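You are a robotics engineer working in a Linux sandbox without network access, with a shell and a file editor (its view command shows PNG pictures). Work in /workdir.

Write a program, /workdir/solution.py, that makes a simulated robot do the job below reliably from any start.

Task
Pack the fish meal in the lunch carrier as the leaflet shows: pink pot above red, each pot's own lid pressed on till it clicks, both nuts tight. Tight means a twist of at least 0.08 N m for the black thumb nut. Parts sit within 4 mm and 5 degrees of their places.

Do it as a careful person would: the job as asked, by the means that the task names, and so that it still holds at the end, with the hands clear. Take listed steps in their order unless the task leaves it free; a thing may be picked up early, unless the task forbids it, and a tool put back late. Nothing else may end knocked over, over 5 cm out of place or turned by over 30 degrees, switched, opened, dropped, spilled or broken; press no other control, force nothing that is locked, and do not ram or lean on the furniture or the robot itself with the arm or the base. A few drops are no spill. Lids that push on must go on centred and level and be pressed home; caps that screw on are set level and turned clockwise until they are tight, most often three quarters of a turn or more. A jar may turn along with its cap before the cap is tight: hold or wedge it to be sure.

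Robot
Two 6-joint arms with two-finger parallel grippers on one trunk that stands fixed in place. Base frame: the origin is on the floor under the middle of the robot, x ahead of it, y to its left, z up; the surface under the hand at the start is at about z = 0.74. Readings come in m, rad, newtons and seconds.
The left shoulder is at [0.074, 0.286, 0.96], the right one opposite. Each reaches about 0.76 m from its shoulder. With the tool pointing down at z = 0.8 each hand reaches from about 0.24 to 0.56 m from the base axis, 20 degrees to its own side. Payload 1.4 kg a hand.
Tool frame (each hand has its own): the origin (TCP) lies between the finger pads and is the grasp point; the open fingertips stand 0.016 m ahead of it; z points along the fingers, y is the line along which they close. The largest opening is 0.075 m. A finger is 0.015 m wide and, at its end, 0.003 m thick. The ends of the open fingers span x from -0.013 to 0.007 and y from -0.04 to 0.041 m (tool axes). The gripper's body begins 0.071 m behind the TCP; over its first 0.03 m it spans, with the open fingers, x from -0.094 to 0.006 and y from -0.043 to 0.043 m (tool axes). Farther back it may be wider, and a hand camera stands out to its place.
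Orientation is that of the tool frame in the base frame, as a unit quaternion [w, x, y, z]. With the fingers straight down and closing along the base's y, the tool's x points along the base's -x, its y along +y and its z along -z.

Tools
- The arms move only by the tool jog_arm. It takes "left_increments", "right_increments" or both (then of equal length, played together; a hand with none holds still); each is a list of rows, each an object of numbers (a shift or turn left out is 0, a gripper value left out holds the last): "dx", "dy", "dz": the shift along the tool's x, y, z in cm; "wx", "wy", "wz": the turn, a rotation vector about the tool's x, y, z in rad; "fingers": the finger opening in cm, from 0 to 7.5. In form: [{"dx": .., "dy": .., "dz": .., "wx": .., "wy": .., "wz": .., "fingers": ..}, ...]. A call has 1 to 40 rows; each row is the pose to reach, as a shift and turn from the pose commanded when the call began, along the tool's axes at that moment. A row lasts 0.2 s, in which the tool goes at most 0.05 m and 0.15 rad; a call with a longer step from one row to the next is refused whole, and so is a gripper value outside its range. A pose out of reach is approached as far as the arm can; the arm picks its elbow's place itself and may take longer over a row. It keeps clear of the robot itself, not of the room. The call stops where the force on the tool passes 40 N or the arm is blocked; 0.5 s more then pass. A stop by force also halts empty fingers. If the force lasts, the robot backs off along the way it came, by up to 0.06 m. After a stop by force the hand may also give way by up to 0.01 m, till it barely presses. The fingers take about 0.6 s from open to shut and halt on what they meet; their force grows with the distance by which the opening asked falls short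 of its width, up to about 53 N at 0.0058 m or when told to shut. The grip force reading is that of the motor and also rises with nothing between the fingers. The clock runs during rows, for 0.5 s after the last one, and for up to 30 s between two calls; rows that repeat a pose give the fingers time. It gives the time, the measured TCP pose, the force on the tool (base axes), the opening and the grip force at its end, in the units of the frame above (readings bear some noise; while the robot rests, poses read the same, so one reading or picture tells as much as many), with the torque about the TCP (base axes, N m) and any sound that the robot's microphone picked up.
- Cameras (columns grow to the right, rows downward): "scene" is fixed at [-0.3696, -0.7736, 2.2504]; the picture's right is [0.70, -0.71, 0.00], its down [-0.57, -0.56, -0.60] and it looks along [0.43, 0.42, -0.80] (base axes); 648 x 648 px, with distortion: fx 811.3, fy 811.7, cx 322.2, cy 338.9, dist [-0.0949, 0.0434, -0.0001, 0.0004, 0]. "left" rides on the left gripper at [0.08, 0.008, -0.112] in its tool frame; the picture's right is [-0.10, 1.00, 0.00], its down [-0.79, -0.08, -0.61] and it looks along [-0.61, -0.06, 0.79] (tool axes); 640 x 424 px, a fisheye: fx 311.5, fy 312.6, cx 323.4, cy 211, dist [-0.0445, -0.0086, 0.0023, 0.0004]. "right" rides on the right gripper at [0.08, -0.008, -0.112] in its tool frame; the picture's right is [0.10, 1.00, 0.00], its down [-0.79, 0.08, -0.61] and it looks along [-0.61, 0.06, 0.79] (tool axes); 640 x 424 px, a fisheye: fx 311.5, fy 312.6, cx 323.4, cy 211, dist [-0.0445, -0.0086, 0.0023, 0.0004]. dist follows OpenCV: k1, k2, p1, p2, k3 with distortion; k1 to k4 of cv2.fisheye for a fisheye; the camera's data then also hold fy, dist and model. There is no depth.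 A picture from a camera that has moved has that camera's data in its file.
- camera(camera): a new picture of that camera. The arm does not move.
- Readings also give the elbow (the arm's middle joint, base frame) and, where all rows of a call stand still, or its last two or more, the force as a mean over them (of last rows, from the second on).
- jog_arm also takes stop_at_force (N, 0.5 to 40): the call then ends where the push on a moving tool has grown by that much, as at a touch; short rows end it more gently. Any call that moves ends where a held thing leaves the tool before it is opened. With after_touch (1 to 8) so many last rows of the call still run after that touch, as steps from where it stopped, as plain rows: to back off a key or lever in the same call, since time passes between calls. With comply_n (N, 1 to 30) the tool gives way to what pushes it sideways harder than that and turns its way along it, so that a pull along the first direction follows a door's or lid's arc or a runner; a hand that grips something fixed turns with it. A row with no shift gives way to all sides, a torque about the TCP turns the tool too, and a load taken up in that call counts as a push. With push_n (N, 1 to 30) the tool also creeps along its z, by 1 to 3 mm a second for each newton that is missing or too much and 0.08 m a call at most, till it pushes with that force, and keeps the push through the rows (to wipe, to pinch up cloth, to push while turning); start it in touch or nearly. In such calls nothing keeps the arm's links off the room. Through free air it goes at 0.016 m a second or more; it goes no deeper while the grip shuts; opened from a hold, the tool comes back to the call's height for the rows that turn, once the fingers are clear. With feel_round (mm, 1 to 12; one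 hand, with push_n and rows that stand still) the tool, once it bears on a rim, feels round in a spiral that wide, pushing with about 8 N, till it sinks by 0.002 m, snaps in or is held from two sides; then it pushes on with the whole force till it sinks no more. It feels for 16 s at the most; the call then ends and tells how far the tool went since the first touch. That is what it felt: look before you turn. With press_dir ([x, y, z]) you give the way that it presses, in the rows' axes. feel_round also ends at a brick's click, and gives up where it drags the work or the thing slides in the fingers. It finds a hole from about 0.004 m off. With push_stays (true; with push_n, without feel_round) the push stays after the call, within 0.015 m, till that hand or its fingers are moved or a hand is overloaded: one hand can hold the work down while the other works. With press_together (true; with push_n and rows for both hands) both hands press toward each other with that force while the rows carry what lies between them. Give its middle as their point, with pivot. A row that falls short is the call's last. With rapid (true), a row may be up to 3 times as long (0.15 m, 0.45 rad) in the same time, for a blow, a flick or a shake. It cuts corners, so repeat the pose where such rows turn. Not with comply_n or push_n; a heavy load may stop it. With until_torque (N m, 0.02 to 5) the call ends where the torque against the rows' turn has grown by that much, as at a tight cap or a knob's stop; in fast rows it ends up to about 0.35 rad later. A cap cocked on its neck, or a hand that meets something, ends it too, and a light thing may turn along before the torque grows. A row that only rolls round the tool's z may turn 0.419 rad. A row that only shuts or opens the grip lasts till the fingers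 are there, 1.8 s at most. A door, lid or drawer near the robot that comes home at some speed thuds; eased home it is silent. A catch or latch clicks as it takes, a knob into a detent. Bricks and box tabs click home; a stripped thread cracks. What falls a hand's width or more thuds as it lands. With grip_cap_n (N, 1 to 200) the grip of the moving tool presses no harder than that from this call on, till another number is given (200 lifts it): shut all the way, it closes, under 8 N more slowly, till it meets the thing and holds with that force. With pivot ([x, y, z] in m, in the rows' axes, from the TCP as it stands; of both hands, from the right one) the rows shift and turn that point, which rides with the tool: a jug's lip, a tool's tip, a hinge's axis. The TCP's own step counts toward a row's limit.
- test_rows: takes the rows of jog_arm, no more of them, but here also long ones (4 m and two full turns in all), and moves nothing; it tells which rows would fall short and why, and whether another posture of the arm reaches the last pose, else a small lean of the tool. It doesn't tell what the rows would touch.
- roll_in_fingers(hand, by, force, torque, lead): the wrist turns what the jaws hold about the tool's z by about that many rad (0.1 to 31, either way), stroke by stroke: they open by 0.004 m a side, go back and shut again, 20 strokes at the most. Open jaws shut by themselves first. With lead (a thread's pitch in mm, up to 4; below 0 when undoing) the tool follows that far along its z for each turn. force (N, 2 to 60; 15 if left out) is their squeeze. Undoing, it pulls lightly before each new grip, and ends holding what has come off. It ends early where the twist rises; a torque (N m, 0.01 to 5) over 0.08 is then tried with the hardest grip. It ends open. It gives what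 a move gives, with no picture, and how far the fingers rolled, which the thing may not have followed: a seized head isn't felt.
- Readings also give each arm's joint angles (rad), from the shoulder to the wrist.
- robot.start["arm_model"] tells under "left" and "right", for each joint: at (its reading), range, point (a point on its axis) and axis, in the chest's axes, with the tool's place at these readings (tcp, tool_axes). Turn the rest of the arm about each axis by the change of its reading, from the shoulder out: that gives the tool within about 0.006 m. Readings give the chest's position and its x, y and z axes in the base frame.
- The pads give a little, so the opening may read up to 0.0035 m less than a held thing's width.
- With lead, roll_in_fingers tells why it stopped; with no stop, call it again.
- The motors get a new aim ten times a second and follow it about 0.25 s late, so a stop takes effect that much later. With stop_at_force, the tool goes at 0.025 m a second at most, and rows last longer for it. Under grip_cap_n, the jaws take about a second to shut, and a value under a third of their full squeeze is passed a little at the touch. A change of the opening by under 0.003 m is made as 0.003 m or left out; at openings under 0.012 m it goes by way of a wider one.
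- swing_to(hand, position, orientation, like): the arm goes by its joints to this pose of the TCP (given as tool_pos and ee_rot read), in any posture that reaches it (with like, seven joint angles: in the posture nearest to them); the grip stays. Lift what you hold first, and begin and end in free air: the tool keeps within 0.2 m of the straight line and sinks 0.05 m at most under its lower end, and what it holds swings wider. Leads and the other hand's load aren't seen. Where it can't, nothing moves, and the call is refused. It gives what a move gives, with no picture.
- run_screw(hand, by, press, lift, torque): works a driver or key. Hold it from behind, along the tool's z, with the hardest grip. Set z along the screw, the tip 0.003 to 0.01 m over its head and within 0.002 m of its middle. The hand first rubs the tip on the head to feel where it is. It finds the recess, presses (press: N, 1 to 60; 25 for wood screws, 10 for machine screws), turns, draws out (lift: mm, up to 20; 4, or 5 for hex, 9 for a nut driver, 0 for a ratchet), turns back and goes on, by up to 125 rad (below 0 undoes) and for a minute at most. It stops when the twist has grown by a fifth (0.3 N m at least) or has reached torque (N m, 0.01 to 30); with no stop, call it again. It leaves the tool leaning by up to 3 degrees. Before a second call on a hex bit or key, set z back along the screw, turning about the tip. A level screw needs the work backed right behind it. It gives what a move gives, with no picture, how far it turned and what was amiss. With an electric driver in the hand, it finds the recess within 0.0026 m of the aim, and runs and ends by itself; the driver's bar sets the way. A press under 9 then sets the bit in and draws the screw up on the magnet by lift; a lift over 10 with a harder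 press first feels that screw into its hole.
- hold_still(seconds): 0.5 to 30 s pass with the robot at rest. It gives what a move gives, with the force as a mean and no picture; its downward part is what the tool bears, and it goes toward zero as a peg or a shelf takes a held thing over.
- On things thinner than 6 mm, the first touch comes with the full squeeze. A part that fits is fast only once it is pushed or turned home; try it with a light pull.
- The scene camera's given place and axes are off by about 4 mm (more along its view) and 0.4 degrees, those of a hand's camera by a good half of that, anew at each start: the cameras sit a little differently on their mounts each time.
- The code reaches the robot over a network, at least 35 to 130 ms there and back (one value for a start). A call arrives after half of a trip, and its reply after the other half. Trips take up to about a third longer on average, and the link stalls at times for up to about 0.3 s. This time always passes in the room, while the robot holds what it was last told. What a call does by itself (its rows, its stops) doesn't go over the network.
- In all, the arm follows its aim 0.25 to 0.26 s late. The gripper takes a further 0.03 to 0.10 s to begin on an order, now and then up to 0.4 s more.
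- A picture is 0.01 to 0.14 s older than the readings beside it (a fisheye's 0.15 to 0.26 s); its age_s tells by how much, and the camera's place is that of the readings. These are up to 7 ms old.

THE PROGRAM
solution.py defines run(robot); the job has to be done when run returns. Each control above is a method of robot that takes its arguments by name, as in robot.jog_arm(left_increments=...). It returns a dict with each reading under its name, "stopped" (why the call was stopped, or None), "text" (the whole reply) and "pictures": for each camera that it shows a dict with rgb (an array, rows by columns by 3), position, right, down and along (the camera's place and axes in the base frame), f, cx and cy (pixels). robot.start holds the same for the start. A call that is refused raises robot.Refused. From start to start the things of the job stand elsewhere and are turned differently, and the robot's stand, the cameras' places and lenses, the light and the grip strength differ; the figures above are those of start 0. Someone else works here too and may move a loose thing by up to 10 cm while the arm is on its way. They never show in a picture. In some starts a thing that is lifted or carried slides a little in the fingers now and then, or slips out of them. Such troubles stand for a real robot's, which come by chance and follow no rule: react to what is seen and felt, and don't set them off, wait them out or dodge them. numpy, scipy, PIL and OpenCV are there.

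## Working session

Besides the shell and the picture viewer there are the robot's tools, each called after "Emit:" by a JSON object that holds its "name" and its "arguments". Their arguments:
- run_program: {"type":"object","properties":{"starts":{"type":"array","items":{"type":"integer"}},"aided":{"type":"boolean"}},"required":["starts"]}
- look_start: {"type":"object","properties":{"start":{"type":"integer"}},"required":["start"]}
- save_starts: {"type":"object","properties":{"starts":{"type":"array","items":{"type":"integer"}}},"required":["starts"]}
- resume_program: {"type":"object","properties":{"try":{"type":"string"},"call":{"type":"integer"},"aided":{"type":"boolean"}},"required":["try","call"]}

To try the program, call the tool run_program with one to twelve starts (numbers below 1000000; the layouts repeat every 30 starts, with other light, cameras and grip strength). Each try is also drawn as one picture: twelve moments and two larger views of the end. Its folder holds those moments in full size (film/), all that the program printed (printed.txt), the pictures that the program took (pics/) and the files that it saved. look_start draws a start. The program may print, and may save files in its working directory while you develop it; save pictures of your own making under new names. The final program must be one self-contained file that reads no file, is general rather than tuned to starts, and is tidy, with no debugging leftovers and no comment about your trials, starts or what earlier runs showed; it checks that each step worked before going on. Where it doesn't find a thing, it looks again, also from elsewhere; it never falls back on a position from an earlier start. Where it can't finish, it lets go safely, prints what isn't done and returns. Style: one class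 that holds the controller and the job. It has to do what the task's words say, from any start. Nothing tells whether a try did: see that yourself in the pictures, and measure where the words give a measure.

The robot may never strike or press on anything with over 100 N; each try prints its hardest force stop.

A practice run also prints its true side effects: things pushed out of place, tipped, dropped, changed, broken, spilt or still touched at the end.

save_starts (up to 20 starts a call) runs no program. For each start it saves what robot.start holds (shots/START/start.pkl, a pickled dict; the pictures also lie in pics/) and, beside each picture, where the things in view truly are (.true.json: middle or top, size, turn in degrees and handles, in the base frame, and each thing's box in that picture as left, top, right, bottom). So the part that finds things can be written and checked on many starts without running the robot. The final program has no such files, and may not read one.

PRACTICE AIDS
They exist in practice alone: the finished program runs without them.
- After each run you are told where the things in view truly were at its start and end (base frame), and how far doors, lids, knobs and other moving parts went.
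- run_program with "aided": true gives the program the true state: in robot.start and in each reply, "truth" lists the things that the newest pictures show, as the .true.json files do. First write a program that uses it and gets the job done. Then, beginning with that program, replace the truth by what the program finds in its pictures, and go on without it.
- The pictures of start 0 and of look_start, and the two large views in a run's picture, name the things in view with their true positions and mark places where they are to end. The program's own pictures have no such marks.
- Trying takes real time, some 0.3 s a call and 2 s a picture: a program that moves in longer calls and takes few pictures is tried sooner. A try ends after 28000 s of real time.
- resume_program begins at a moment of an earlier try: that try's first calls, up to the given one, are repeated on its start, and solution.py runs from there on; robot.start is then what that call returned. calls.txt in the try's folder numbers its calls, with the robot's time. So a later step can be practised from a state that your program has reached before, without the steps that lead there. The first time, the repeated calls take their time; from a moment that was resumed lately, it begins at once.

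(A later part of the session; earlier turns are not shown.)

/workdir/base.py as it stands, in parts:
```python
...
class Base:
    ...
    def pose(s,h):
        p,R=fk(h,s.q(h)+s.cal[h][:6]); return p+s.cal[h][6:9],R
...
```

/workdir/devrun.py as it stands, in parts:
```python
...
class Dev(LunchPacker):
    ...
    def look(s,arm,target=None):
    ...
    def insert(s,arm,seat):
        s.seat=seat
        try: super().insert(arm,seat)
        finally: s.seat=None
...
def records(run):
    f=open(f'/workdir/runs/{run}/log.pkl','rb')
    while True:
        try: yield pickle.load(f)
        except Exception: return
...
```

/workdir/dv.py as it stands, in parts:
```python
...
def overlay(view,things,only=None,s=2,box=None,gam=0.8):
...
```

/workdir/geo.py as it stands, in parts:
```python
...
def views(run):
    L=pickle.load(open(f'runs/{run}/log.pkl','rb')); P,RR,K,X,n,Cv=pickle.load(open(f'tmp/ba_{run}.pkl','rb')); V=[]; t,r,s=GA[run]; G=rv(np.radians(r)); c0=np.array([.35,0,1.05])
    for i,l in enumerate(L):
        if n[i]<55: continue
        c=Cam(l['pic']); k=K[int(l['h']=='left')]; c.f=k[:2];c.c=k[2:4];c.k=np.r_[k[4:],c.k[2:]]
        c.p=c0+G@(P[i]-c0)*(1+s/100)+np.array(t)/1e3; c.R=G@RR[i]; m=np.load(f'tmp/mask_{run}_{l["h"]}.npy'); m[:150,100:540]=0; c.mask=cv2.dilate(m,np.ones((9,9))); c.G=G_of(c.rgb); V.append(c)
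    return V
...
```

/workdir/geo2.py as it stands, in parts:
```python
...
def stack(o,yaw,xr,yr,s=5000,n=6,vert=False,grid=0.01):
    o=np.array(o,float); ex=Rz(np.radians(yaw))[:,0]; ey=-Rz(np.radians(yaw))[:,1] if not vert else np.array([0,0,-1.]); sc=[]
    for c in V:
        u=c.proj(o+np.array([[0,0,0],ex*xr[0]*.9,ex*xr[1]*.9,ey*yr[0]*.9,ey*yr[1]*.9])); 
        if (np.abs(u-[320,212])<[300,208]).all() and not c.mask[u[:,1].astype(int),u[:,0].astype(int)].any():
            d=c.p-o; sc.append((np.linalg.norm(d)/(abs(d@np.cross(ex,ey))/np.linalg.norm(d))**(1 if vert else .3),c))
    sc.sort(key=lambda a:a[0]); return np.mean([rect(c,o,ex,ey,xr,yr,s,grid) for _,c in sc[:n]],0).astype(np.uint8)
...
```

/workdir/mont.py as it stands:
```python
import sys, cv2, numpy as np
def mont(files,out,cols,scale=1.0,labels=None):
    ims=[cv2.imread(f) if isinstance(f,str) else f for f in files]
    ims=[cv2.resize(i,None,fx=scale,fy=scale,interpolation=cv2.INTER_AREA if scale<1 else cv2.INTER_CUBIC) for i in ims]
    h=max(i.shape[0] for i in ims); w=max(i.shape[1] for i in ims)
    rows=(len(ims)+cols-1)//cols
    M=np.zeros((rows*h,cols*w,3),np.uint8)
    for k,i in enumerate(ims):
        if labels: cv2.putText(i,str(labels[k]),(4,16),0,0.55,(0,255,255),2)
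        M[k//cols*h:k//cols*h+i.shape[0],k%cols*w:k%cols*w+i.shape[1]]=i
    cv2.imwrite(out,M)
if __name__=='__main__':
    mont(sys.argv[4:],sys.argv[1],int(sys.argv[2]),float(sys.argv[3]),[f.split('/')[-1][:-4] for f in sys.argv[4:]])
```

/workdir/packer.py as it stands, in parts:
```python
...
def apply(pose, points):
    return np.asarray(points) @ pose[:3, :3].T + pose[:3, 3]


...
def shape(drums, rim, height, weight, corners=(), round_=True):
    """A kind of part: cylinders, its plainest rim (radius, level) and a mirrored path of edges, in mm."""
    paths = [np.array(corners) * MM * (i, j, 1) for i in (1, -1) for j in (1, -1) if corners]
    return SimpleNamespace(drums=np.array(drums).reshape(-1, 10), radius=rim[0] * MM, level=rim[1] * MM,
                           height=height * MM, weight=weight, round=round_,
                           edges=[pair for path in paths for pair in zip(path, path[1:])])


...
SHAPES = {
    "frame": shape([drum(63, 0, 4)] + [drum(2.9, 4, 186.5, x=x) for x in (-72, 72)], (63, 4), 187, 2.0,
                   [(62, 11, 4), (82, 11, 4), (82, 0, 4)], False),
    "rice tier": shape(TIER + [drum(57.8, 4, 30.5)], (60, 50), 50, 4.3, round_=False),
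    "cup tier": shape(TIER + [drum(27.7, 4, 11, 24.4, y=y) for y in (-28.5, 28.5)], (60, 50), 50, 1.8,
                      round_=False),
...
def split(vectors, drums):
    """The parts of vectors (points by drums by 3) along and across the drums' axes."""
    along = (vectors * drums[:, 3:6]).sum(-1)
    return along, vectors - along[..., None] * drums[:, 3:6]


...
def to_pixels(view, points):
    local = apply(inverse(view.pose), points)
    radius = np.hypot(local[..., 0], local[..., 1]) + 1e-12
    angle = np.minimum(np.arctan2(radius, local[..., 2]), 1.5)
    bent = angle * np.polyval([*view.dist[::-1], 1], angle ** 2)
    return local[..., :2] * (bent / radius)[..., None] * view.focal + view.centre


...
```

```bash
cd /workdir && sed -n 1,125p runs/019_start12/live.txt | cut -c1-230
```

```text
[0 0s] STEP 1 explore  real 0
[42 74s]  fix {'left': array([-0.3,  0. ,  0.2,  3.7, -2.7,  2. ,  5.5,  6.5,  1.5]), 'right': array([-0.3,  0.5, -0.2,  1.8,  0.9,  1.8, -8.2, -2.2,  1.8])} things 16
[42 74s] STEP 2 stand_frame  real 214
[43 74s]  plan frame left [451. -11.] FETCH cost 0.1 pitch 26 hd -18 -> -62
[44 74s]  plan frame right [451. -11.] FETCH cost 0.2 pitch 26 hd 72 -> 28
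[49 115s]   look l #17 frame sup 0.62 moved [-1.  -0.5  0.5] 0.2 z 742.8 tilt 0.3 || T [-13.7  -3.4   3.3] tilt 0 (2s)
[50 116s]   home 1 calls [-0.9 -0.7  0. ] [-0.   0.2 -0.3] trim [0. 0. 0. 0. 0. 0.]
[51 116s]   look l #18 frame sup 0.56 moved [ 2.1 -2.2 -1.1] 0.0 z 741.7 tilt 0.7 || T [-11.9  -5.1   2.2] tilt 0 (3s)
[58 122s]   steer 7 calls True [ 0.1 -0.   2.4] [-0.  -0.1  0. ] F [0.1 0.4 1.2]
[61 124s]   home 3 calls [-0.2  0.5  0.4] [-0.  -0.1  0. ] trim [-0.5  3.4  5.2 -6.1  1.   1.3]
[62 124s]   look l #19 frame sup 0.50 moved [-0.7  2.7 -1.2] 0.1 z 740.5 tilt 0.8 || T [-12.7  -2.4   1. ] tilt 0 (2s)
[63 125s]   grip 5.3 force 56.0
[65 127s]   look l #20 - sup 0.50 | held 0.50 [-0.5 -0.8 -4.6] [-0.3  0.8 -0.5] tilt 2.7 (3s)
[67 130s]   look l #21 - sup 0.56 | held 0.56 [-0.   0.3  0.4] [-0.5  0.4 -0.3] tilt 2.6 (2s)
[74 136s]   home 7 calls [-1.9  2.5 -1.8] [0.7 0.5 0.1] trim [ -1.1  -7.5 -10.2 -25.4  -8.9  -3. ]
[79 140s]   steer 5 calls False [ 1.7 -1.6 14.3] [-0.7 -0.4  0.1] F [-0.5  1.6  4.9]
[88 147s]   steer 7 calls True [ 0.7 -0.2  6.2] [ 0.2 -0.4  0.1] F [-1.4  0.2 -0.6]
[89 147s]   look l #22 frame sup 0.61 moved [-2.1  1.1  3.9] -1.1 z 743.9 tilt 0.4 || T [-12.5  -2.6   4.4] tilt 0 (2s)
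[89 147s] STEP 3 fit_part rice tier real 306
[92 150s]  plan rice tier left [463. 404.]  cost 0.3 pitch 22 hd -30 -> -28
[95 158s]   look l #23 rice tier sup 0.42 moved [2.5 0.2 2.6] -0.1 z 747.0 tilt 0.6 || T [-6.9 -0.1  3. ] tilt 0 (3s)
[97 160s]   home 2 calls [-1.   0.4  0.1] [-0.  -0.1 -0.1] trim [ 0.8  7.4 -5.5  3.3 -1.2  1.9]
[98 160s]   look l #24 rice tier sup 0.44 moved [-0.9 -0.3  0.1] -0.0 z 747.1 tilt 0.6 || T [-7.8 -0.4  3.1] tilt 0 (3s)
[103 164s]   steer 5 calls True [ 0.2 -0.9  1.2] [-0.2  0.3  0.2] F [-0.5  0.4  1. ]
[110 170s]   home 7 calls [ 0.9  0.4 -0.1] [-0.  -0.1 -0.1] trim [-1.  -2.3 -1.   3.  -0.6  1.8]
[111 170s]   look l #25 rice tier sup 0.42 moved [-0.5  2.3  0.8] 0.2 z 747.9 tilt 0.5 || T [-8.1  1.8  3.9] tilt 0 (2s)
[112 171s]   grip 4.2 force 55.8
[114 172s]   look l #26 - sup 0.44 | held 0.44 [-1.   0.7  0.3] [-0.7 -0.2 -0.7] tilt 0.9 (2s)
[117 179s]   look l #27 frame sup 0.45 moved [ 0.  -0.   1.9] 0.2 z 745.8 tilt 0.2 | held 0.45 [-0.4 -0.   0.3] [-0.2 -0.1 -0.2] tilt 0.4 miss [  1.2   1.7 191.8] side 2.6 || T [-13.   -2.7   6.3] tilt 0 rel [ 1.4 -0.  -3.7] htilt
[119 182s]   home 2 calls [0.6 0.5 1. ] [ 0.  -0.   0.2] trim [ 1.1 -2.8  5.  -6.1 -0.4  1.3]
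[121 182s]   look l #29 frame sup 0.49 moved [-0.1 -0.4  1.2] -0.8 z 747.0 tilt 0.2 | held 0.45 [ 0.1  0.2 -0.2] [-0.   0.1 -0.1] tilt 0.1 miss [  0.6   1.2 154.4] side 2.8 || T [-13.   -3.2   7.5] tilt 0 rel [ 0.8  0.4 -4.1] htil
[124 184s]   home 3 calls [-0.  -0.   0.7] [-0.1 -0.1  0.1] trim [ 3.4  4.   4.1 -6.8 -4.6 -2.3]
[126 184s]   look l #31 frame sup 0.50 moved [-1.1  0.1 -0.3] -0.1 z 746.7 tilt 0.3 | held 0.45 [ 0.1 -0.2  0.1] [0.2 0.1 0. ] tilt 0.2 miss [  0.5  -0.5 150.5] side 0.7 || T [-13.8  -3.    7.2] tilt 0 rel [ 2.   0.8 -5. ] htilt 0
[128 187s]   home 2 calls [-0.3 -0.2 -0.2] [-0.1  0.1 -0.1] trim [ 2.8  3.7  9.  -9.6 -4.  -3.6]
[130 187s]   look l #33 frame sup 0.51 moved [ 0.5 -0.1  0.3] 0.2 z 747.0 tilt 0.4 | held 0.44 [-0.  0. -0.] [-0.1 -0.1  0.1] tilt 0.1 miss [ -1.1  -0.3 146.2] side 1.5 || T [-13.2  -3.    7.5] tilt 0 rel [ 0.4  0.1 -5.3] htilt 0 
[135 191s]   home 5 calls [ 0.1 -0.1  0.2] [-0.1 -0.1  0.1] trim [ 1.4  6.8 -1.5 -1.1 -1.7  4.2]
[137 191s]   look l #35 frame sup 0.49 moved [0.5 0.7 0.2] -0.1 z 747.2 tilt 0.2 | held 0.44 [-0.   0.1 -0. ] [-0.1  0.  -0. ] tilt 0.1 miss [  0.1  -0.1 146.5] side 0.4 || T [-12.8  -2.7   7.7] tilt 0 rel [ 1.5  0.8 -5. ] htilt 0
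[143 196s]   steer 6 calls True [ 0.1 -0.4  2.8] [-0.2 -0.1 -0. ] F [ 0.  -1.  -3.8]
[162 211s]   steer 19 calls True [0.2 0.3 4. ] [0.1 0.  0. ] F [-0.3 -0.1  1.6]
[164 211s]   look l #37 frame sup 0.48 moved [ 1.   0.8 -1.8] 0.4 z 745.4 tilt 0.7 | held 0.45 [-0.3 -0.7  0.1] [ 1.   0.1 -0.9] tilt 1.2 miss [-1.3 -3.1 -3.2] side 2.7 || T [-11.6  -0.9   5.9] tilt 0 rel [-0.4 -0.7 -3.7] htilt 0 
[171 218s]   steer 5 calls True [-0.5 -0.2 -5.1] [0.1 0.1 0.1] F [-0.1  0.2 -1.1]
[173 218s]   look l #39 rice tier sup 0.44 moved [-0.3 -0.6  0.7] -0.6 z 750.3 tilt 1.0 || T [-12.6  -1.2   2.3] tilt 0 (5s)
[173 218s] STEP 4 fit_part cup tier real 443
[174 218s]  plan cup tier left [302. 416.]  cost 0.3 pitch 22 hd -19 -> -18
[177 225s]   look l #41 cup tier sup 0.50 moved [2.4 2.4 3.7] -0.2 z 748.4 tilt 0.3 || T [-8.6  2.2  4.4] tilt 0 (2s)
[179 227s]   home 2 calls [ 0.3 -0.5  0.7] [-0.  -0.1 -0.1] trim [ 0.8  5.   1.5 -2.9  1.3  0.1]
[180 227s]   look l #42 cup tier sup 0.49 moved [-0.4 -0.5 -0.3] -0.2 z 748.1 tilt 0.3 || T [-9.   1.7  4.1] tilt 0 (2s)
[185 231s]   steer 5 calls True [ 0.1  0.4 -0.2] [-0.1 -0.1  0.2] F [ 0.1 -1.1  0.5]
[186 232s]   home 1 calls [ 0.2  0.1 -0.1] [-0.   0.   0.1] trim [ 1.4  5.   1.1 -1.5  3.7 -3.4]
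[187 232s]   look l #43 cup tier sup 0.47 moved [-0.1  0.4  0.1] 0.2 z 748.2 tilt 0.2 || T [-8.9  2.2  4.2] tilt 0 (2s)
[188 234s]   grip 3.2 force 55.8
[190 235s]   look l #44 - sup 0.46 | held 0.46 [ 1.   0.3 -1.3] [ 0.9 -0.1  1.1] tilt 0.4 (2s)
[193 241s]   look l #45 frame sup 0.38 moved [ 0.2 -1.  -1.4] -0.3 z 744.4 tilt 0.3 | held 0.46 [ 0.1 -0.2  0.4] [-0.   0.1  0.4] tilt 0.6 miss [ -0.5  -1.8 146.9] side 2.7 || T [-12.6  -1.8   4.9] tilt 0 rel [ 1.6 -0.5 -2.6] htil
[195 244s]   home 2 calls [-0.3  0.5 -2. ] [ 0.4  0.2 -0.2] trim [-4.1  0.   2.7 -6.   0.2 -3.2]
[197 244s]   look l #47 frame sup 0.45 moved [ 1.5  0.8 -0.8] -0.0 z 743.6 tilt 0.3 | held 0.48 [ 0.3  0.2 -0.3] [-0.1  0.1 -0.2] tilt 0.5 miss [ -2.3   0.5 107.1] side 2.2 || T [-11.2  -1.1   4.1] tilt 0 rel [ 0.7 -0.2 -1.4] htil
[202 249s]   home 5 calls [ 0.   0.4 -0.5] [ 0.1 -0.1 -0.2] trim [-1.2  1.8  5.6 -8.6 -5.3  1.5]
[204 249s]   look l #49 frame sup 0.43 moved [-1.3 -0.8 -0.2] 0.1 z 743.4 tilt 0.5 | held 0.47 [-0.  0.  0.] [-0.  0. -0.] tilt 0.1 miss [  0.8   0.8 103.1] side 1.3 || T [-12.2  -1.7   3.9] tilt 0 rel [ 0.9  0.5 -1.4] htilt 1 (4s
[210 254s]   home 6 calls [-0.1  0.2 -0.7] [ 0.   0.1 -0.3] trim [ 1.1  3.  -3.5 -0.3 -7.6 -1.5]
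[212 254s]   look l #51 frame sup 0.45 moved [-0.4  0.3 -0.2] -0.5 z 743.2 tilt 0.1 | held 0.47 [ 0.  -0.1  0. ] [-0.   0.   0.1] tilt 0.1 miss [-0.2  1.4 99.9] side 1.5 || T [-12.5  -2.1   3.7] tilt 0 rel [ 1.1  0.4 -1.6] htilt 0
[217 259s]   home 5 calls [ 0.2 -0.1  0.7] [-0.2 -0.1  0.1] trim [ 2.1  6.1 -2.4 -2.4 -5.9 -2.9]
[219 259s]   look l #53 frame sup 0.43 moved [-0.6 -0.7  1. ] 0.2 z 744.2 tilt 0.3 | held 0.47 [-0.   0.  -0.1] [ 0.1 -0.  -0. ] tilt 0.3 miss [  0.4   0.2 100.4] side 0.7 || T [-12.9  -2.7   4.7] tilt 0 rel [ 0.9  0.5 -2.1] htilt
[220 261s]   home 1 calls [ 0.  -0.1 -0.7] [-0.1 -0.  -0.3] trim [ 2.1  6.1 -2.4 -2.4 -5.9 -2.9]
[222 261s]   look l #55 frame sup 0.44 moved [-0.4  0.3  0.2] -0.1 z 744.4 tilt 0.3 | held 0.47 [ 0.   0.1 -0.1] [ 0.   0.  -0.1] tilt 0.1 miss [ 0.   0.1 99.7] side 0.3 || T [-13.2  -2.6   4.9] tilt 0 rel [ 0.5  0.1 -2.8] htilt 1
[228 266s]   steer 6 calls True [ 0.6 -0.3  2. ] [-0.   0.2  0.3] F [-3.1  3.6 -1.4]
[241 276s]   steer 13 calls True [ 0.4 -0.3  6.4] [-0.2 -0.3 -0. ] F [1.5 0.3 3.7]
[243 276s]   look l #57 frame sup 0.47 moved [ 2.1 -0.4  0.2] -0.2 z 744.6 tilt 0.4 | held 0.46 [-0.1 -0.4 -0.2] [ 0.6  0.1 -0. ] tilt 0.7 miss [-0.6 -1.9 -2.5] side 1.7 || T [-12.6  -2.2   5.1] tilt 0 rel [ 0.4  0.1 -3. ] htilt 0
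[250 283s]   steer 5 calls True [-1.4 -0.7 -3.2] [-0.1 -0.1 -0.1] F [ 0.8  1.3 -0.8]
[252 283s]   look l #59 cup tier sup 0.46 moved [-0.7 -0.9  1.5] 0.0 z 797.5 tilt 0.6 || T [-12.6  -1.9   3.5] tilt 0 (5s)
[252 283s] STEP 5 fit_part pot yellow real 585
[255 288s]  plan yellow pot right [ 593. -281.]  cost 0.5 pitch 27 hd 0 -> 41
[258 296s]   look r #61 yellow pot sup 0.71 moved [-0.3 -1.7  3.2] -0.0 z 740.2 tilt 0.2 (2s)
[260 298s]   home 2 calls [-0.1 -0.1  0.7] [-0.  -0.4 -0.2] trim [-1.6  7.4 -1.5 -1.9 -2.  -1.9]
[261 298s]   look r #62 yellow pot sup 0.69 moved [-0.5 -0.2 -0.5] 0.0 z 739.7 tilt 0.1 (3s)
[265 301s]   steer 4 calls True [2.3 0.3 0.8] [ 0.1 -0.4  0. ] F [ 0.5 -0.2  0.5]
[270 305s]   home 5 calls [-0.6 -0.4 -1.2] [0.1 0.3 0. ] trim [-1.1 -1.7  1.4 -2.2  0.1 -1.8]
[271 305s]   look r #63 yellow pot sup 0.66 moved [0.1 0.6 0.6] -0.0 z 740.3 tilt 0.2 (2s)
[272 307s]   grip 47.2 force 15.2
[274 308s]   look r #64 - sup 0.62 | held 0.62 [ 0.6 -0.7 -0.9] [ 0.1  0.2 -0.1] tilt 0.3 (2s)
[277 314s]   look r #65 cup tier sup 0.50 moved [-0.2  0.9 -4.5] -0.3 z 796.3 tilt 0.6 | held 0.59 [ 0.2 -0.1 -0.4] [ 0.1 -0.1 -0. ] tilt 0.3 miss [ 1.3 -2.7 63.8] side 3.0 || T [-12.7  -0.6   2.3] tilt 0 (5s)
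[280 318s]   home 3 calls [ 0.1 -0.2 -0.9] [-0.1  0.   0.1] trim [ 3.3  1.8 -0.  -0.5  1.5  3.8]
[282 318s]   look r #67 cup tier sup 0.49 moved [ 0.3 -1.3 -0.8] -0.1 z 795.4 tilt 0.7 | held 0.55 [ 0.3 -0.1 -0.6] [ 0.1 -0.1 -0.1] tilt 0.2 miss [-0.6 -0.3 19.2] side 0.6 || T [-12.3  -1.1   1.4] tilt 0 (5s)
[283 320s]   home 1 calls [-0.2 -0.5 -0.8] [-0.3  0.1  0. ] trim [ 3.3  1.8 -0.  -0.5  1.5  3.8]
[285 320s]   look r #69 cup tier sup 0.47 moved [-0.4 -1.9 -0.7] -0.4 z 794.9 tilt 0.6 | held 0.53 [-0.   0.   0.2] [ 0.   0.1 -0. ] tilt 0.4 miss [-0.3  0.2 13.6] side 0.4 || T [-12.2  -1.9   0.9] tilt 0 (5s)
[292 326s]   home 7 calls [-0.1 -0.4 -0.7] [ 0.   0.2 -0.3] trim [-0.1 -7.4  0.4 -4.1  1.9  4.3]
[294 326s]   look r #71 cup tier sup 0.46 moved [-0.3 -1.3  1.3] -0.2 z 796.4 tilt 0.6 | held 0.51 [ 0.1  0.  -0.2] [-0.1 -0.   0.1] tilt 0.3 miss [-0.3 -0.5  8.9] side 0.6 || T [-12.1  -1.9   2.4] tilt 0 (5s)
[299 331s]   steer 5 calls True [ 0.9 -0.5  5.6] [ 0.1 -0.2 -0.1] F [ 0.9  1.  -0.5]
[303 334s]   steer 4 calls True [-0.3  0.9  9. ] [ 0.  -0.1  0.1] F [ 0.9 -0.2  3. ]
[305 334s]   look r #73 cup tier sup 0.46 moved [-0.6 -0.1 -0.6] -0.1 z 795.8 tilt 0.3 | held 0.42 [-0.1  0.   0.2] [-0.   0.1  0. ] tilt 0.1 miss [0.4 0.1 0.6] side 0.4 || T [-12.6  -0.9   1.8] tilt 0 (4s)
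[312 341s]   steer 5 calls True [ 0.6 -1.6 -0.9] [-0.2  0.2 -0.2] F [-1.6 -1.4 -1.2]
[314 341s]   look r #75 yellow pot sup 0.56 moved [ 0.4  0.3 -0.9] -0.6 z 801.3 tilt 0.7 (4s)
[314 341s] STEP 6 fit_part pot red real 683
[315 341s]  plan red pot right [ 493. -309.]  cost 2.0 pitch -3 hd -20 -> 41
[318 350s]   look r #77 red pot sup 0.75 moved [-1.6  0.6  0.1] 0.0 z 744.7 tilt 0.5 (2s)
[320 353s]   home 2 calls [-1.  -0.2  0. ] [-0.   0.2  0.1] trim [-0.1  6.9 -3.3 -1.7 -0.8  2.5]
[321 353s]   look r #78 red pot sup 0.73 moved [ 0.1  0.2 -1.1] -0.0 z 743.6 tilt 0.4 (2s)
[326 357s]   steer 5 calls True [-1.3 -0.8 -0.4] [-0.2  0.1 -0.1] F [-4.9  0.9 -0.2]
[327 358s]   home 1 calls [ 0.2  0.4 -0.6] [-0.2 -0.   0. ] trim [ 3.6  9.4 -8.7  0.3  2.6  2.9]
[328 358s]   look r #79 red pot sup 0.73 moved [-0.3  0.9  0.4] 0.0 z 744.0 tilt 0.1 (2s)
[329 360s]   grip 46.6 force 14.2
[331 361s]   look r #80 - sup 0.65 | held 0.65 [-0.6 -0.1 -0.3] [-0.1 -0.3 -0. ] tilt 0.1 (2s)
[334 368s]   look r #81 cup tier sup 0.45 moved [-2.5 -1.7 -1.3] -0.2 z 795.9 tilt 0.4 | held 0.61 [0.3 0.1 0. ] [-0.   0.6  0. ] tilt 0.5 miss [ 2.6  3.1 60.4] side 4.0 || T [-13.8  -2.3   1.9] tilt 0 (5s)
[339 373s]   home 5 calls [ 0.1  0.1 -1.2] [ 0.2 -0.2  0.2] trim [-0.7 -7.6  5.2 -7.1  3.6 -6.8]
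[341 373s]   look r #83 cup tier sup 0.48 moved [ 1.1 -1.5  0.8] -0.3 z 796.8 tilt 0.4 | held 0.59 [ 0.1 -0.1 -0.2] [ 0.1 -0.1  0. ] tilt 0.3 miss [-0.5  0.4 17.2] side 0.7 || T [-12.9  -2.9   2.8] tilt 0 (4s)
[345 377s]   home 4 calls [-0.1 -0.3  0.1] [ 0.1 -0.2  0.1] trim [-3.   3.7 -0.8  2.8 -0.1  0.6]
[347 377s]   look r #85 cup tier sup 0.48 moved [ 0.2 -1.6 -1.7] -0.2 z 796.1 tilt 0.4 | held 0.61 [ 0.  -0.  -0.1] [-0.1  0.  -0. ] tilt 0.2 miss [ 0.  -0.1 14.7] side 0.1 || T [-12.9  -3.1   2.1] tilt 0 (6s)
[354 383s]   home 7 calls [ 0.   0.8 -1.2] [-0.   0.1  0. ] trim [ 0.5 -1.   0.7 -0.9 -0.3  2.2]
[356 383s]   look r #87 cup tier sup 0.46 moved [-0.7 -0.5 -0.8] 0.1 z 796.4 tilt 0.5 | held 0.62 [-0.2  0.   0.2] [-0.  -0.2 -0. ] tilt 0.1 miss [0.9 0.3 9.2] side 1.0 || T [-13.8  -2.3   2.4] tilt 0 (4s)
[362 389s]   home 6 calls [-0.4 -0.2 -0.2] [-0.1  0.1  0.1] trim [ 0.2 -8.8  1.  -0.3  1.2 -1.8]
[364 389s]   look r #89 cup tier sup 0.46 moved [-0.1 -1.9 -1.4] -0.1 z 796.4 tilt 0.4 | held 0.63 [-0.1 -0.   0.1] [ 0.1 -0.   0. ] tilt 0.2 miss [ 0.   0.2 10.7] side 0.2 || T [-14.2  -2.8   2.4] tilt 0 (5s)
[370 394s]   steer 6 calls True [1.5 0.2 4.8] [ 0.3 -0.4 -0. ] F [1.6 1.2 0.1]
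[374 397s]   steer 4 calls True [0.3 0.3 8.1] [ 0.1 -0.  -0.1] F [-1.6 -1.2  0.9]
[376 397s]   look r #91 cup tier sup 0.45 moved [ 0.6 -0.8 -1.9] -0.3 z 795.4 tilt 0.7 | held 0.54 [ 0.1 -0.  -0.2] [ 0.  -0.2  0. ] tilt 0.3 miss [-0.3 -0.1  0.3] side 0.4 || T [-13.6  -2.5   1.4] tilt 0 (4s)
[383 404s]   steer 5 calls True [-0.4  0.6 -1.4] [-0.1 -0.   0.1] F [-0.1 -1.  -1.4]
[385 404s]   look r #93 red pot sup 0.64 moved [-0.3  0.3 -0.8] -0.3 z 800.3 tilt 0.2 (4s)
[385 404s] STEP 7 fit_part lid red real 803
[386 404s]  plan red lid right [ 353. -240.]  cost 3.0 pitch 9 hd 10 -> 40
[389 412s]   look r #95 red lid sup 0.81 moved [-0.4 -0.3  1. ] 0.1 z 745.4 tilt 0.6 (2s)
[391 414s]   home 2 calls [-0.5  0.1  0.4] [-0.1 -0.2 -0. ] trim [-2.9  3.8  0.3 -2.3 -2.2 -2.6]
[392 414s]   look r #96 red lid sup 0.82 moved [-1.1 -1.4 -0.5] -0.1 z 745.0 tilt 0.5 (2s)
[395 416s]   steer 3 calls True [ 1.5 -0.3  0.4] [ 0.  -0.1 -0.2] F [ 0.7 -0.2  0.7]
[396 417s]   home 1 calls [-0.4 -0.1 -0.4] [ 0.1  0.2 -0. ] trim [-1.1  3.8  0.6 -1.5 -2.7 -3. ]
[397 417s]   look r #97 red lid sup 0.81 moved [0.6 1.5 0.5] 0.0 z 745.5 tilt 0.4 (2s)
[398 419s]   grip 52.6 force 14.3
[400 420s]   look r #98 - sup 0.76 | held 0.76 [ 0.  -0.8 -0.3] [ 0.1 -0.4 -0. ] tilt 0.4 (2s)
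[403 425s]   look r #99 red pot sup 0.44 moved [ 1.   0.3 -1.1] -0.0 z 799.5 tilt 0.4 | held 0.58 [-0.4  0.   0.7] [ 0.4  0.  -0.1] tilt 0.3 miss [-1.5 -1.6 38. ] side 2.2 (4s)
```

```bash
cd /workdir && sed -n 126,140p runs/019_start12/live.txt | cut -c1-200; grep -A45 "STEP 3" runs/019_start9/live.txt | cut -c1-250 | tail -36
```

```text
[404 427s]   home 1 calls [-0.7  0.5  0.9] [-0.1  0.1 -0.1] trim [-1.1  3.8  0.6 -1.5 -2.7 -3. ]
[406 427s]   look r #101 red pot sup 0.35 moved [-0.6 -1.2 -1.7] -0.1 z 799.0 tilt 0.6 | held 0.60 [-0.3 -0.   0.6] [-0.5 -0.1  0.1] tilt 0.5 miss [-0.4  0.6 18.8] side 0.8 (4s)
[411 431s]   home 5 calls [-0.2 -0.2  0.1] [-0.2  0.1 -0. ] trim [-1.6  4.1 -4.4  2.7  2.4 -2.5]
[413 431s]   look r #103 red pot sup 0.28 moved [-0.6 -2.1  0.4] -0.2 z 800.3 tilt 0.6 | held 0.61 [ 0.2 -0.  -0.2] [ 0.   0.2 -0. ] tilt 0.4 miss [-0.4 -0.1 12.1] side 0.4 (5s)
[413 431s] Trying again: the red pot is not where it was
[416 437s]   look r #105 - sup 0.75 | held 0.75 [ 0.5 -0.  -0.9] [ 0.3 -0.3 -0. ] tilt 0.4 (2s)
[417 438s]   home 1 calls [0.3 0.2 2.2] [-0.2 -0.4 -0.3] trim [0. 0. 0. 0. 0. 0.]
[422 442s]   steer 5 calls True [-0.1 -0.2  8.5] [0.1 0.1 0.1] F [-1.2 -1.4  6.8]
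[428 447s]   steer 4 calls True [ 0.2  0.1 -2.3] [-0.   0.2  0. ] F [ 2.8 -0.2 -1.7]
[429 447s]   look r #106 red lid sup 0.81 moved [0.4 0.4 1. ] 0.0 z 746.5 tilt 0.5 (2s)
[448 480s]  plan red lid right [ 353. -241.]  cost 2.9 pitch 15 hd 10 -> 42
[451 489s]   look r #115 red lid sup 0.80 moved [-0.9 -0.8  0.8] -0.1 z 745.2 tilt 0.5 (2s)
[452 490s]   home 1 calls [0.2 0.6 0.9] [ 0.1  0.  -0. ] trim [0. 0. 0. 0. 0. 0.]
[453 490s]   look r #116 red lid sup 0.81 moved [-0.8  0.2  0.3] -0.0 z 745.5 tilt 0.1 (2s)
[456 493s]   steer 3 calls True [ 1.5 -0.3  1.3] [-0.1 -0.2 -0. ] F [0.1 0.6 0.9]
[109 177s]   look l #27 frame sup 0.43 moved [ 0.4 -5.8 -0.7] -0.9 z 740.7 tilt 0.5 | held 0.45 [0.1 0.2 0.3] [-0.6  0.1  0.4] tilt 1.6 miss [ -1.8   6.4 190.5] side 6.2 || T [10.8 -1.8  1.2] tilt 0 rel [ 0.  -2.7  2. ] htilt 2 (5s)
[112 181s]   home 3 calls [-0.2 -0.5 -0.1] [-0.1  0.3 -0.1] trim [  0.2   5.7   3.9 -16.6   0.5   2.2]
[114 181s]   look l #29 frame sup 0.44 moved [ 1.3 -0.2  0.1] 0.1 z 740.8 tilt 0.7 | held 0.44 [-0.1  0.1  0.1] [-0.1 -0.1  0.1] tilt 0.1 miss [ -1.2   0.4 154.5] side 1.4 || T [11.8 -2.3  1.3] tilt 0 rel [-1.2 -3.7  2. ] htilt 1 (4s)
[116 183s]   home 2 calls [-0.3  0.3 -1.1] [-0.1  0.3  0.2] trim [  0.5   7.1   3.7 -18.7   2.8   4.8]
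[118 183s]   look l #31 frame sup 0.44 moved [ 0.1  0.4 -1.2] 1.4 z 739.6 tilt 0.2 | held 0.43 [ 0.1  0.3 -0.1] [-0.5 -0.3  0.6] tilt 0.5 miss [ -1.2  -2.  149.8] side 4.7 || T [12.2 -0.9  0.1] tilt 0 rel [-2.  -4.3  3.3] htilt 1 (4s)
[124 189s]   home 6 calls [0.2 0.3 0.2] [0.3 0.1 0. ] trim [ 1.3  4.3 -2.2 -3.1  5.9  0.6]
[126 189s]   look l #33 frame sup 0.47 moved [-1.1 -0.2  1.4] -0.6 z 741.0 tilt 0.6 | held 0.45 [ 0.  -0.2 -0.1] [ 0.6  0.3 -0.5] tilt 0.7 miss [  0.3   1.7 145.2] side 3.2 || T [11.6 -1.7  1.5] tilt 0 rel [-1.6 -3.8  1.7] htilt 0 (5s)
[133 196s]   home 7 calls [ 0.   0.4 -0.9] [-0.1  0.2 -0.1] trim [ -2.8  -4.6   1.8 -14.6  -6.3  -2.7]
[135 196s]   look l #35 frame sup 0.48 moved [0.4 1.2 0.3] -0.2 z 741.3 tilt 0.7 | held 0.43 [ 0.1  0.2 -0. ] [-0.2 -0.   0.2] tilt 0.2 miss [ -0.3  -0.2 145.5] side 0.4 || T [11.8 -0.8  1.8] tilt 0 rel [-0.7 -3.1  1. ] htilt 1 (5s)
[141 201s]   steer 6 calls True [ 1.5 -1.   7. ] [-0.5 -0.3  0.1] F [-3.6  1.3 -2.7]
[142 202s]   steer 1 calls False [  2.8  -3.1 149. ] [-1.  -0.9 -0. ] F [-0.4  0.6 -0.9]
[144 202s]   look l #37 frame sup 0.44 moved [ 1.7 -0.5 -2.3] 1.6 z 739.0 tilt 0.9 | held 0.45 [-0.6 -1.  -0.3] [ 1.  -0.1 -0.4] tilt 2.2 miss [  0.7  -4.8 143.6] side 5.1 || T [13.1 -0.1 -1.5] tilt 1 rel [-2.3 -4.6  4.1] htilt 2 (4s)
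[147 205s]   steer 3 calls True [-0.8  2.5 -0.4] [0.4 0.6 0.1] F [-1.2 -0.2 -4.6]
[149 205s]   look l #39 frame sup 0.44 moved [-0.7 -1.  -0. ] -1.1 z 739.0 tilt 0.3 | held 0.45 [0.2 0.5 0.5] [-0.6 -0.   0. ] tilt 1.0 miss [  1.7   3.8 155.4] side 5.4 || T [12.3 -1.9 -0.5] tilt 0 rel [-2.  -4.1  3.9] htilt 1 (4s)
[150 207s]   home 1 calls [-0.2  0.2  1. ] [0.7 0.1 0.3] trim [  3.    3.2 -10.3   2.2   6.6   4.3]
[152 207s]   look l #41 frame sup 0.45 moved [-1.5 -1.1  0.5] -0.6 z 739.5 tilt 0.3 | held 0.44 [ 0.1  0.  -0. ] [0.1 0.  0.1] tilt 0.7 miss [  0.9   1.2 154.3] side 2.3 || T [11.1 -2.7  0. ] tilt 0 rel [-0.7 -3.3  2.8] htilt 1 (4s)
[156 211s]   home 4 calls [ 0.  -0.3 -0. ] [-0. -0. -0.] trim [ -0.7  -0.2   0.1 -13.   -3.9  -2.7]
[158 211s]   look l #43 frame sup 0.46 moved [1.2 1.1 1.8] -0.6 z 741.3 tilt 0.8 | held 0.44 [ 0.2  0.3 -0. ] [-0.3  0.   0.2] tilt 0.4 miss [ -0.3   1.2 147.7] side 1.4 || T [11.8 -2.6  1.8] tilt 0 rel [-1.4 -2.3  1.2] htilt 1 (5s)
[161 214s]   home 3 calls [-0.2  0.2  0.7] [-0.1 -0.1 -0.1] trim [ -2.2   5.2  -2.  -13.7  -4.4  -3.7]
[163 214s]   look l #45 frame sup 0.47 moved [-0.8  0.1 -0.4] 0.4 z 740.9 tilt 0.5 | held 0.44 [-0.   0.1  0. ] [-0.1 -0.1  0.1] tilt 0.2 miss [ -0.6  -1.1 147.6] side 1.9 || T [11.7 -1.9  1.4] tilt 0 rel [-1.1 -2.8  1.1] htilt 1 (4s)
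[165 217s]   home 2 calls [-0.4 -0.1 -0.3] [-0.2  0.1 -0.2] trim [ -2.2   6.   -3.7 -11.6  -3.   -0.1]
[167 217s]   look l #47 frame sup 0.49 moved [-0.6  0.8  1. ] 0.1 z 742.0 tilt 0.6 | held 0.43 [ 0.1  0.1 -0.1] [-0.   0.   0.1] tilt 0.1 miss [ -0.5  -0.8 145.4] side 1.3 || T [11.2 -1.2  2.5] tilt 0 rel [-0.8 -3.4  0.9] htilt 0 (4s)
[172 222s]   home 5 calls [ 0.3 -0.3  0. ] [ 0.1 -0.1 -0. ] trim [ 1.9  1.3 -7.3 -9.4  3.7  2.9]
[174 222s]   look l #49 frame sup 0.47 moved [0.2 0.4 0.9] 1.0 z 742.9 tilt 0.6 | held 0.43 [-0.1  0.1  0.1] [-0.1 -0.  -0.1] tilt 0.2 miss [ -0.1  -1.  145.5] side 2.3 || T [11.6 -0.5  3.4] tilt 0 rel [-1.3 -4.6 -0. ] htilt 1 (4s)
[177 225s]   home 3 calls [ 0.3 -0.1  0.5] [-0.1 -0.  -0.1] trim [ 0.4 -2.5 -3.6 -6.2  5.8  5.7]
[179 225s]   look l #51 frame sup 0.46 moved [0.2 0.8 1.1] 0.5 z 744.0 tilt 0.8 | held 0.43 [0.  0.  0.1] [-0.1 -0.   0.1] tilt 0.1 miss [ -0.6  -1.6 146. ] side 2.4 || T [12.1  0.6  4.4] tilt 0 rel [-1.4 -4.8 -1.5] htilt 0 (5s)
[185 230s]   steer 6 calls True [ 0.6 -0.2  3.2] [-0.1 -0.3  0.3] F [ 1.4  0.3 -3.9]
[189 234s]   steer 4 calls False [  5.1  -3.7 127.6] [-1.2 -1.3 -0.1] F [-0.3  0.7 -0.9]
[191 234s]   look l #53 frame sup 0.35 moved [ 3.8 -1.1 -1.9] -1.3 z 742.0 tilt 0.6 | held 0.41 [-0.9 -1.3 -1.1] [ 1.5 -0.6 -0.4] tilt 3.1 miss [  3.3  -3.9 122.8] side 3.6 || T [13.3  1.   0.5] tilt 2 rel [-2.6 -5.3  2.2] htilt 3 (5s)
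[196 239s]   steer 5 calls True [-1.1  1.2 -0.2] [ 0.4 -0.  -0.2] F [ 1.1 -1.1 -3.9]
[198 239s]   look l #55 frame sup 0.44 moved [-3.4 -0.2 -2.1] -1.0 z 739.9 tilt 0.3 | held 0.43 [0.4 1.  1.1] [-1.2  0.2  0.2] tilt 1.6 miss [  3.8   2.4 156.8] side 5.2 || T [12.2 -1.   0.4] tilt 0 rel [-2.3 -4.8  2.3] htilt 2 (4s)
[199 240s]   home 1 calls [ 0.2 -0.8  1.4] [ 0.5  0.2 -0. ] trim [  1.    6.4 -15.7   2.5   3.5  -1.4]
[201 240s]   look l #57 frame sup 0.44 moved [-0.9 -0.7  0.5] -0.6 z 740.4 tilt 0.4 | held 0.43 [ 0.2 -0.   0.1] [-0.   0.1  0. ] tilt 0.7 miss [  0.2   0.5 154.8] side 1.1 || T [11.7 -1.8  0.9] tilt 0 rel [-1.3 -3.3  2.3] htilt 1 (4s)
[205 244s]   home 4 calls [-0.4  0.  -0.3] [ 0.   0.3 -0.3] trim [ -0.2  -1.2   1.  -16.   -1.6  -1.8]
[207 244s]   look l #59 frame sup 0.47 moved [-0.   0.8  0.5] 0.4 z 740.9 tilt 0.3 | held 0.43 [-0.2  0.   0.4] [-0.1 -0.2  0. ] tilt 0.1 miss [ -1.   -2.2 148.5] side 3.2 || T [11.8 -0.3  1.4] tilt 0 rel [-0.4 -4.2  1. ] htilt 1 (5s)
[214 251s]   home 7 calls [-0.5  0.1  0.4] [0.1 0.2 0.1] trim [ -0.   -1.2  -4.9 -11.6   0.8  -1. ]
```

```bash
cd /workdir && ls runs/019_start9/pics | head -12; ls runs/019_start9/pics | wc -l; du -sh runs/019_start9; df -h /workdir | tail -1; cat > rp.py <<'E'
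"""offline replay of logged looks"""
import glob,devrun
from dv import *
from devrun import records
import functools
@functools.lru_cache(8)
def looks(run): return {r['shots'][0][1]:r for r in records(run) if r['kind']=='look'}
@functools.lru_cache(8)
def files(run): return [f for f in sorted(glob.glob(f'runs/{run}/pics/*.png'),key=lambda f:int(f.split('/')[-1].split('_')[0])) if not f.split('/')[-1].startswith('000')]
class Off(LunchPacker):
    def __init__(s,run,k,after=False):
        s.r=r=looks(run)[k]; s.__dict__.update(pickle.loads(r['after' if after else 'state'])); s.run=run; s.views=[]
        for t in s.things: t.shape=SHAPES[t.kind]
        s.arm=s.arms[r['hand']]; s.target=None if r['target'] is None else s.things[r['target']]; s.T=[t for sh in r['shots'] for t in sh[5]]
    def shoot(s,arm):
        h,n,pic,q,hands,T=[x for x in s.r['shots'] if x[0]==arm.hand][0]
        return {**pic,'rgb':cv2.imread(files(s.run)[n-1])[...,::-1].copy()},q,hands
    def view(s,arm,shot=None):
        v=super().view(arm,shot); s.views.append(v); return v
    def go(s): s.sup=s.look(s.arm,s.target); return s
def crop(v,things,centre,half,s=3,raw=False):
    u=to_pixels(v,np.array(centre)[None])[0]; h=half*v.focal[0]/np.linalg.norm(centre-v.pose[:3,3]); s=s or 330/h
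    im=overlay(v,things,None if not raw else [],s) if not raw else cv2.resize((255*(v.rgb[...,::-1]/255)**.8).astype(np.uint8),None,fx=s,fy=s,interpolation=cv2.INTER_CUBIC)
    return cv2.getRectSubPix(im,(int(2*h*s),int(2*h*s)),(float(int(u[0]*s)),float(int(u[1]*s))))
def row(ims):
    H=max(i.shape[0] for i in ims); return np.concatenate([np.pad(i,((0,H-i.shape[0]),(0,2),(0,0))) for i in ims],1)
def col(ims):
    W=max(i.shape[1] for i in ims); return np.concatenate([np.pad(i,((0,2),(0,W-i.shape[1]),(0,0))) for i in ims],0)
def show(*ims): cv2.imwrite('tmp/v.png',col(ims))
E
python - <<'E'
import sys; sys.path.insert(0,'/workdir')
from rp import *
o=Off('019_start9',35).go(); print(o.sup)
show(row([overlay(v,o.things,s=1.5) for v in o.views]),row([cv2.resize(v.rgb[...,::-1],None,fx=1.5,fy=1.5) for v in o.views]))
E
```

```text
000_left.json
000_left.png
000_right.json
000_right.png
000_scene.json
000_scene.png
010_left.json
010_left.png
013_left.json
013_left.png
015_left.json
015_left.png
890
176M	runs/019_start9
/dev/vda        252G  2.9G   79G   4% /
0.48124616512605445
```

View /workdir/tmp/v.png

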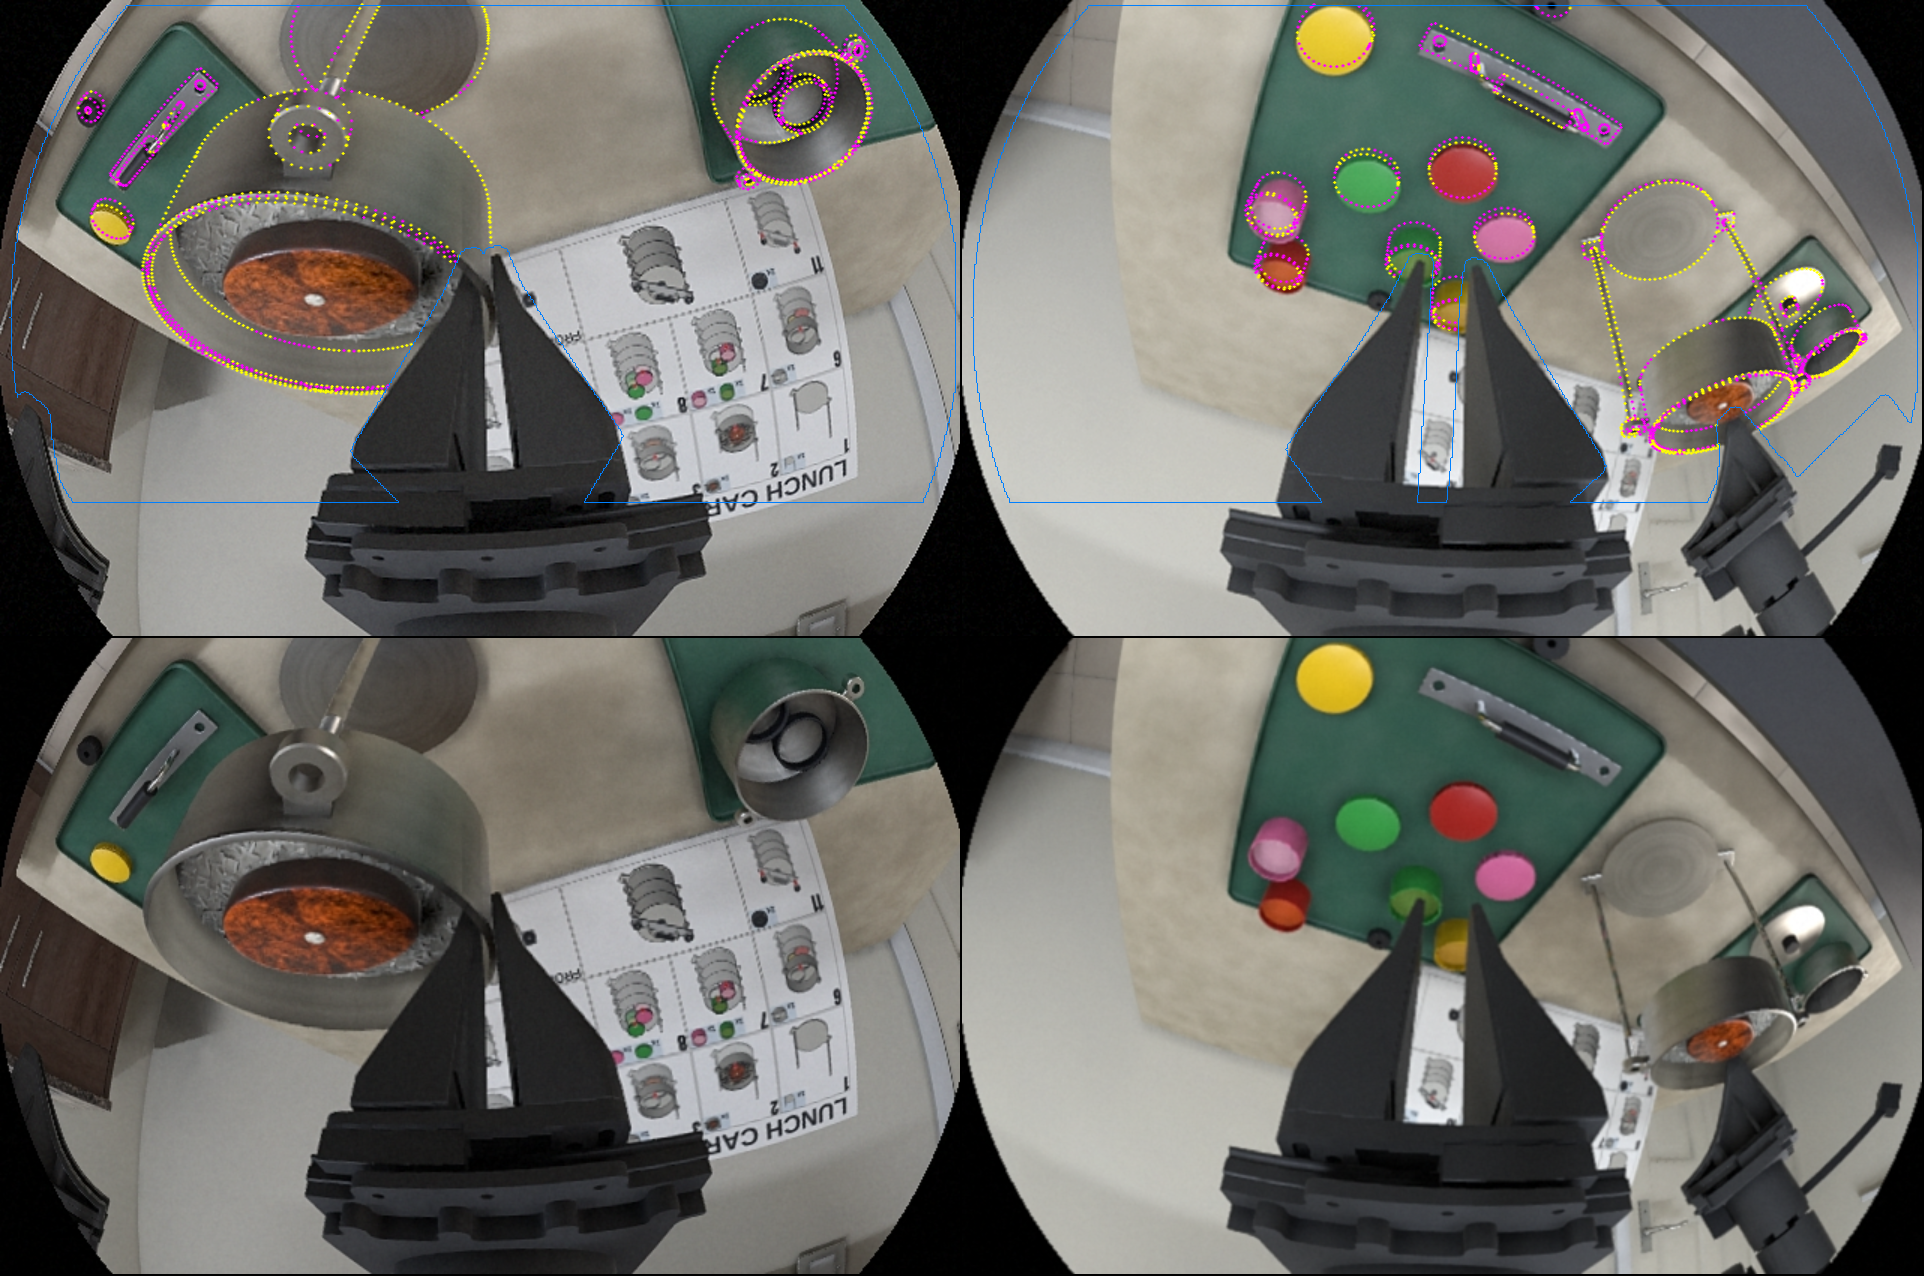

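```bash
cd /workdir && python - <<'E'
import sys; sys.path.insert(0,'/workdir')
from rp import *
R=[]
for run,k in (('019_start9',35),('019_start12',35)):
    o=Off(run,k).go(); F=o.stack[0].pose; rods=sorted([apply(F,[x,0,.18]) for x in(.072,-.072)],key=lambda p:p[0])
    ims=[]
    for v,c,h in ((o.views[0],rods[0]-[0,0,.015],.022),(o.views[1],rods[0],.03),(o.views[1],rods[1],.03)):
        ims+= [cv2.resize(crop(v,o.things,c,h,0,raw),(320,320),interpolation=cv2.INTER_AREA) for raw in (True,False)]
    R.append(row(ims))
    v=o.views[0]; R.append(row([cv2.resize((255*(v.rgb[0:120,150:350,::-1]/255)**.8).astype(np.uint8),None,fx=4,fy=4,interpolation=cv2.INTER_CUBIC),overlay(v,o.things,s=4,box=(150,0,350,120))]))
show(*R)
E
```

```text
(no output)
```

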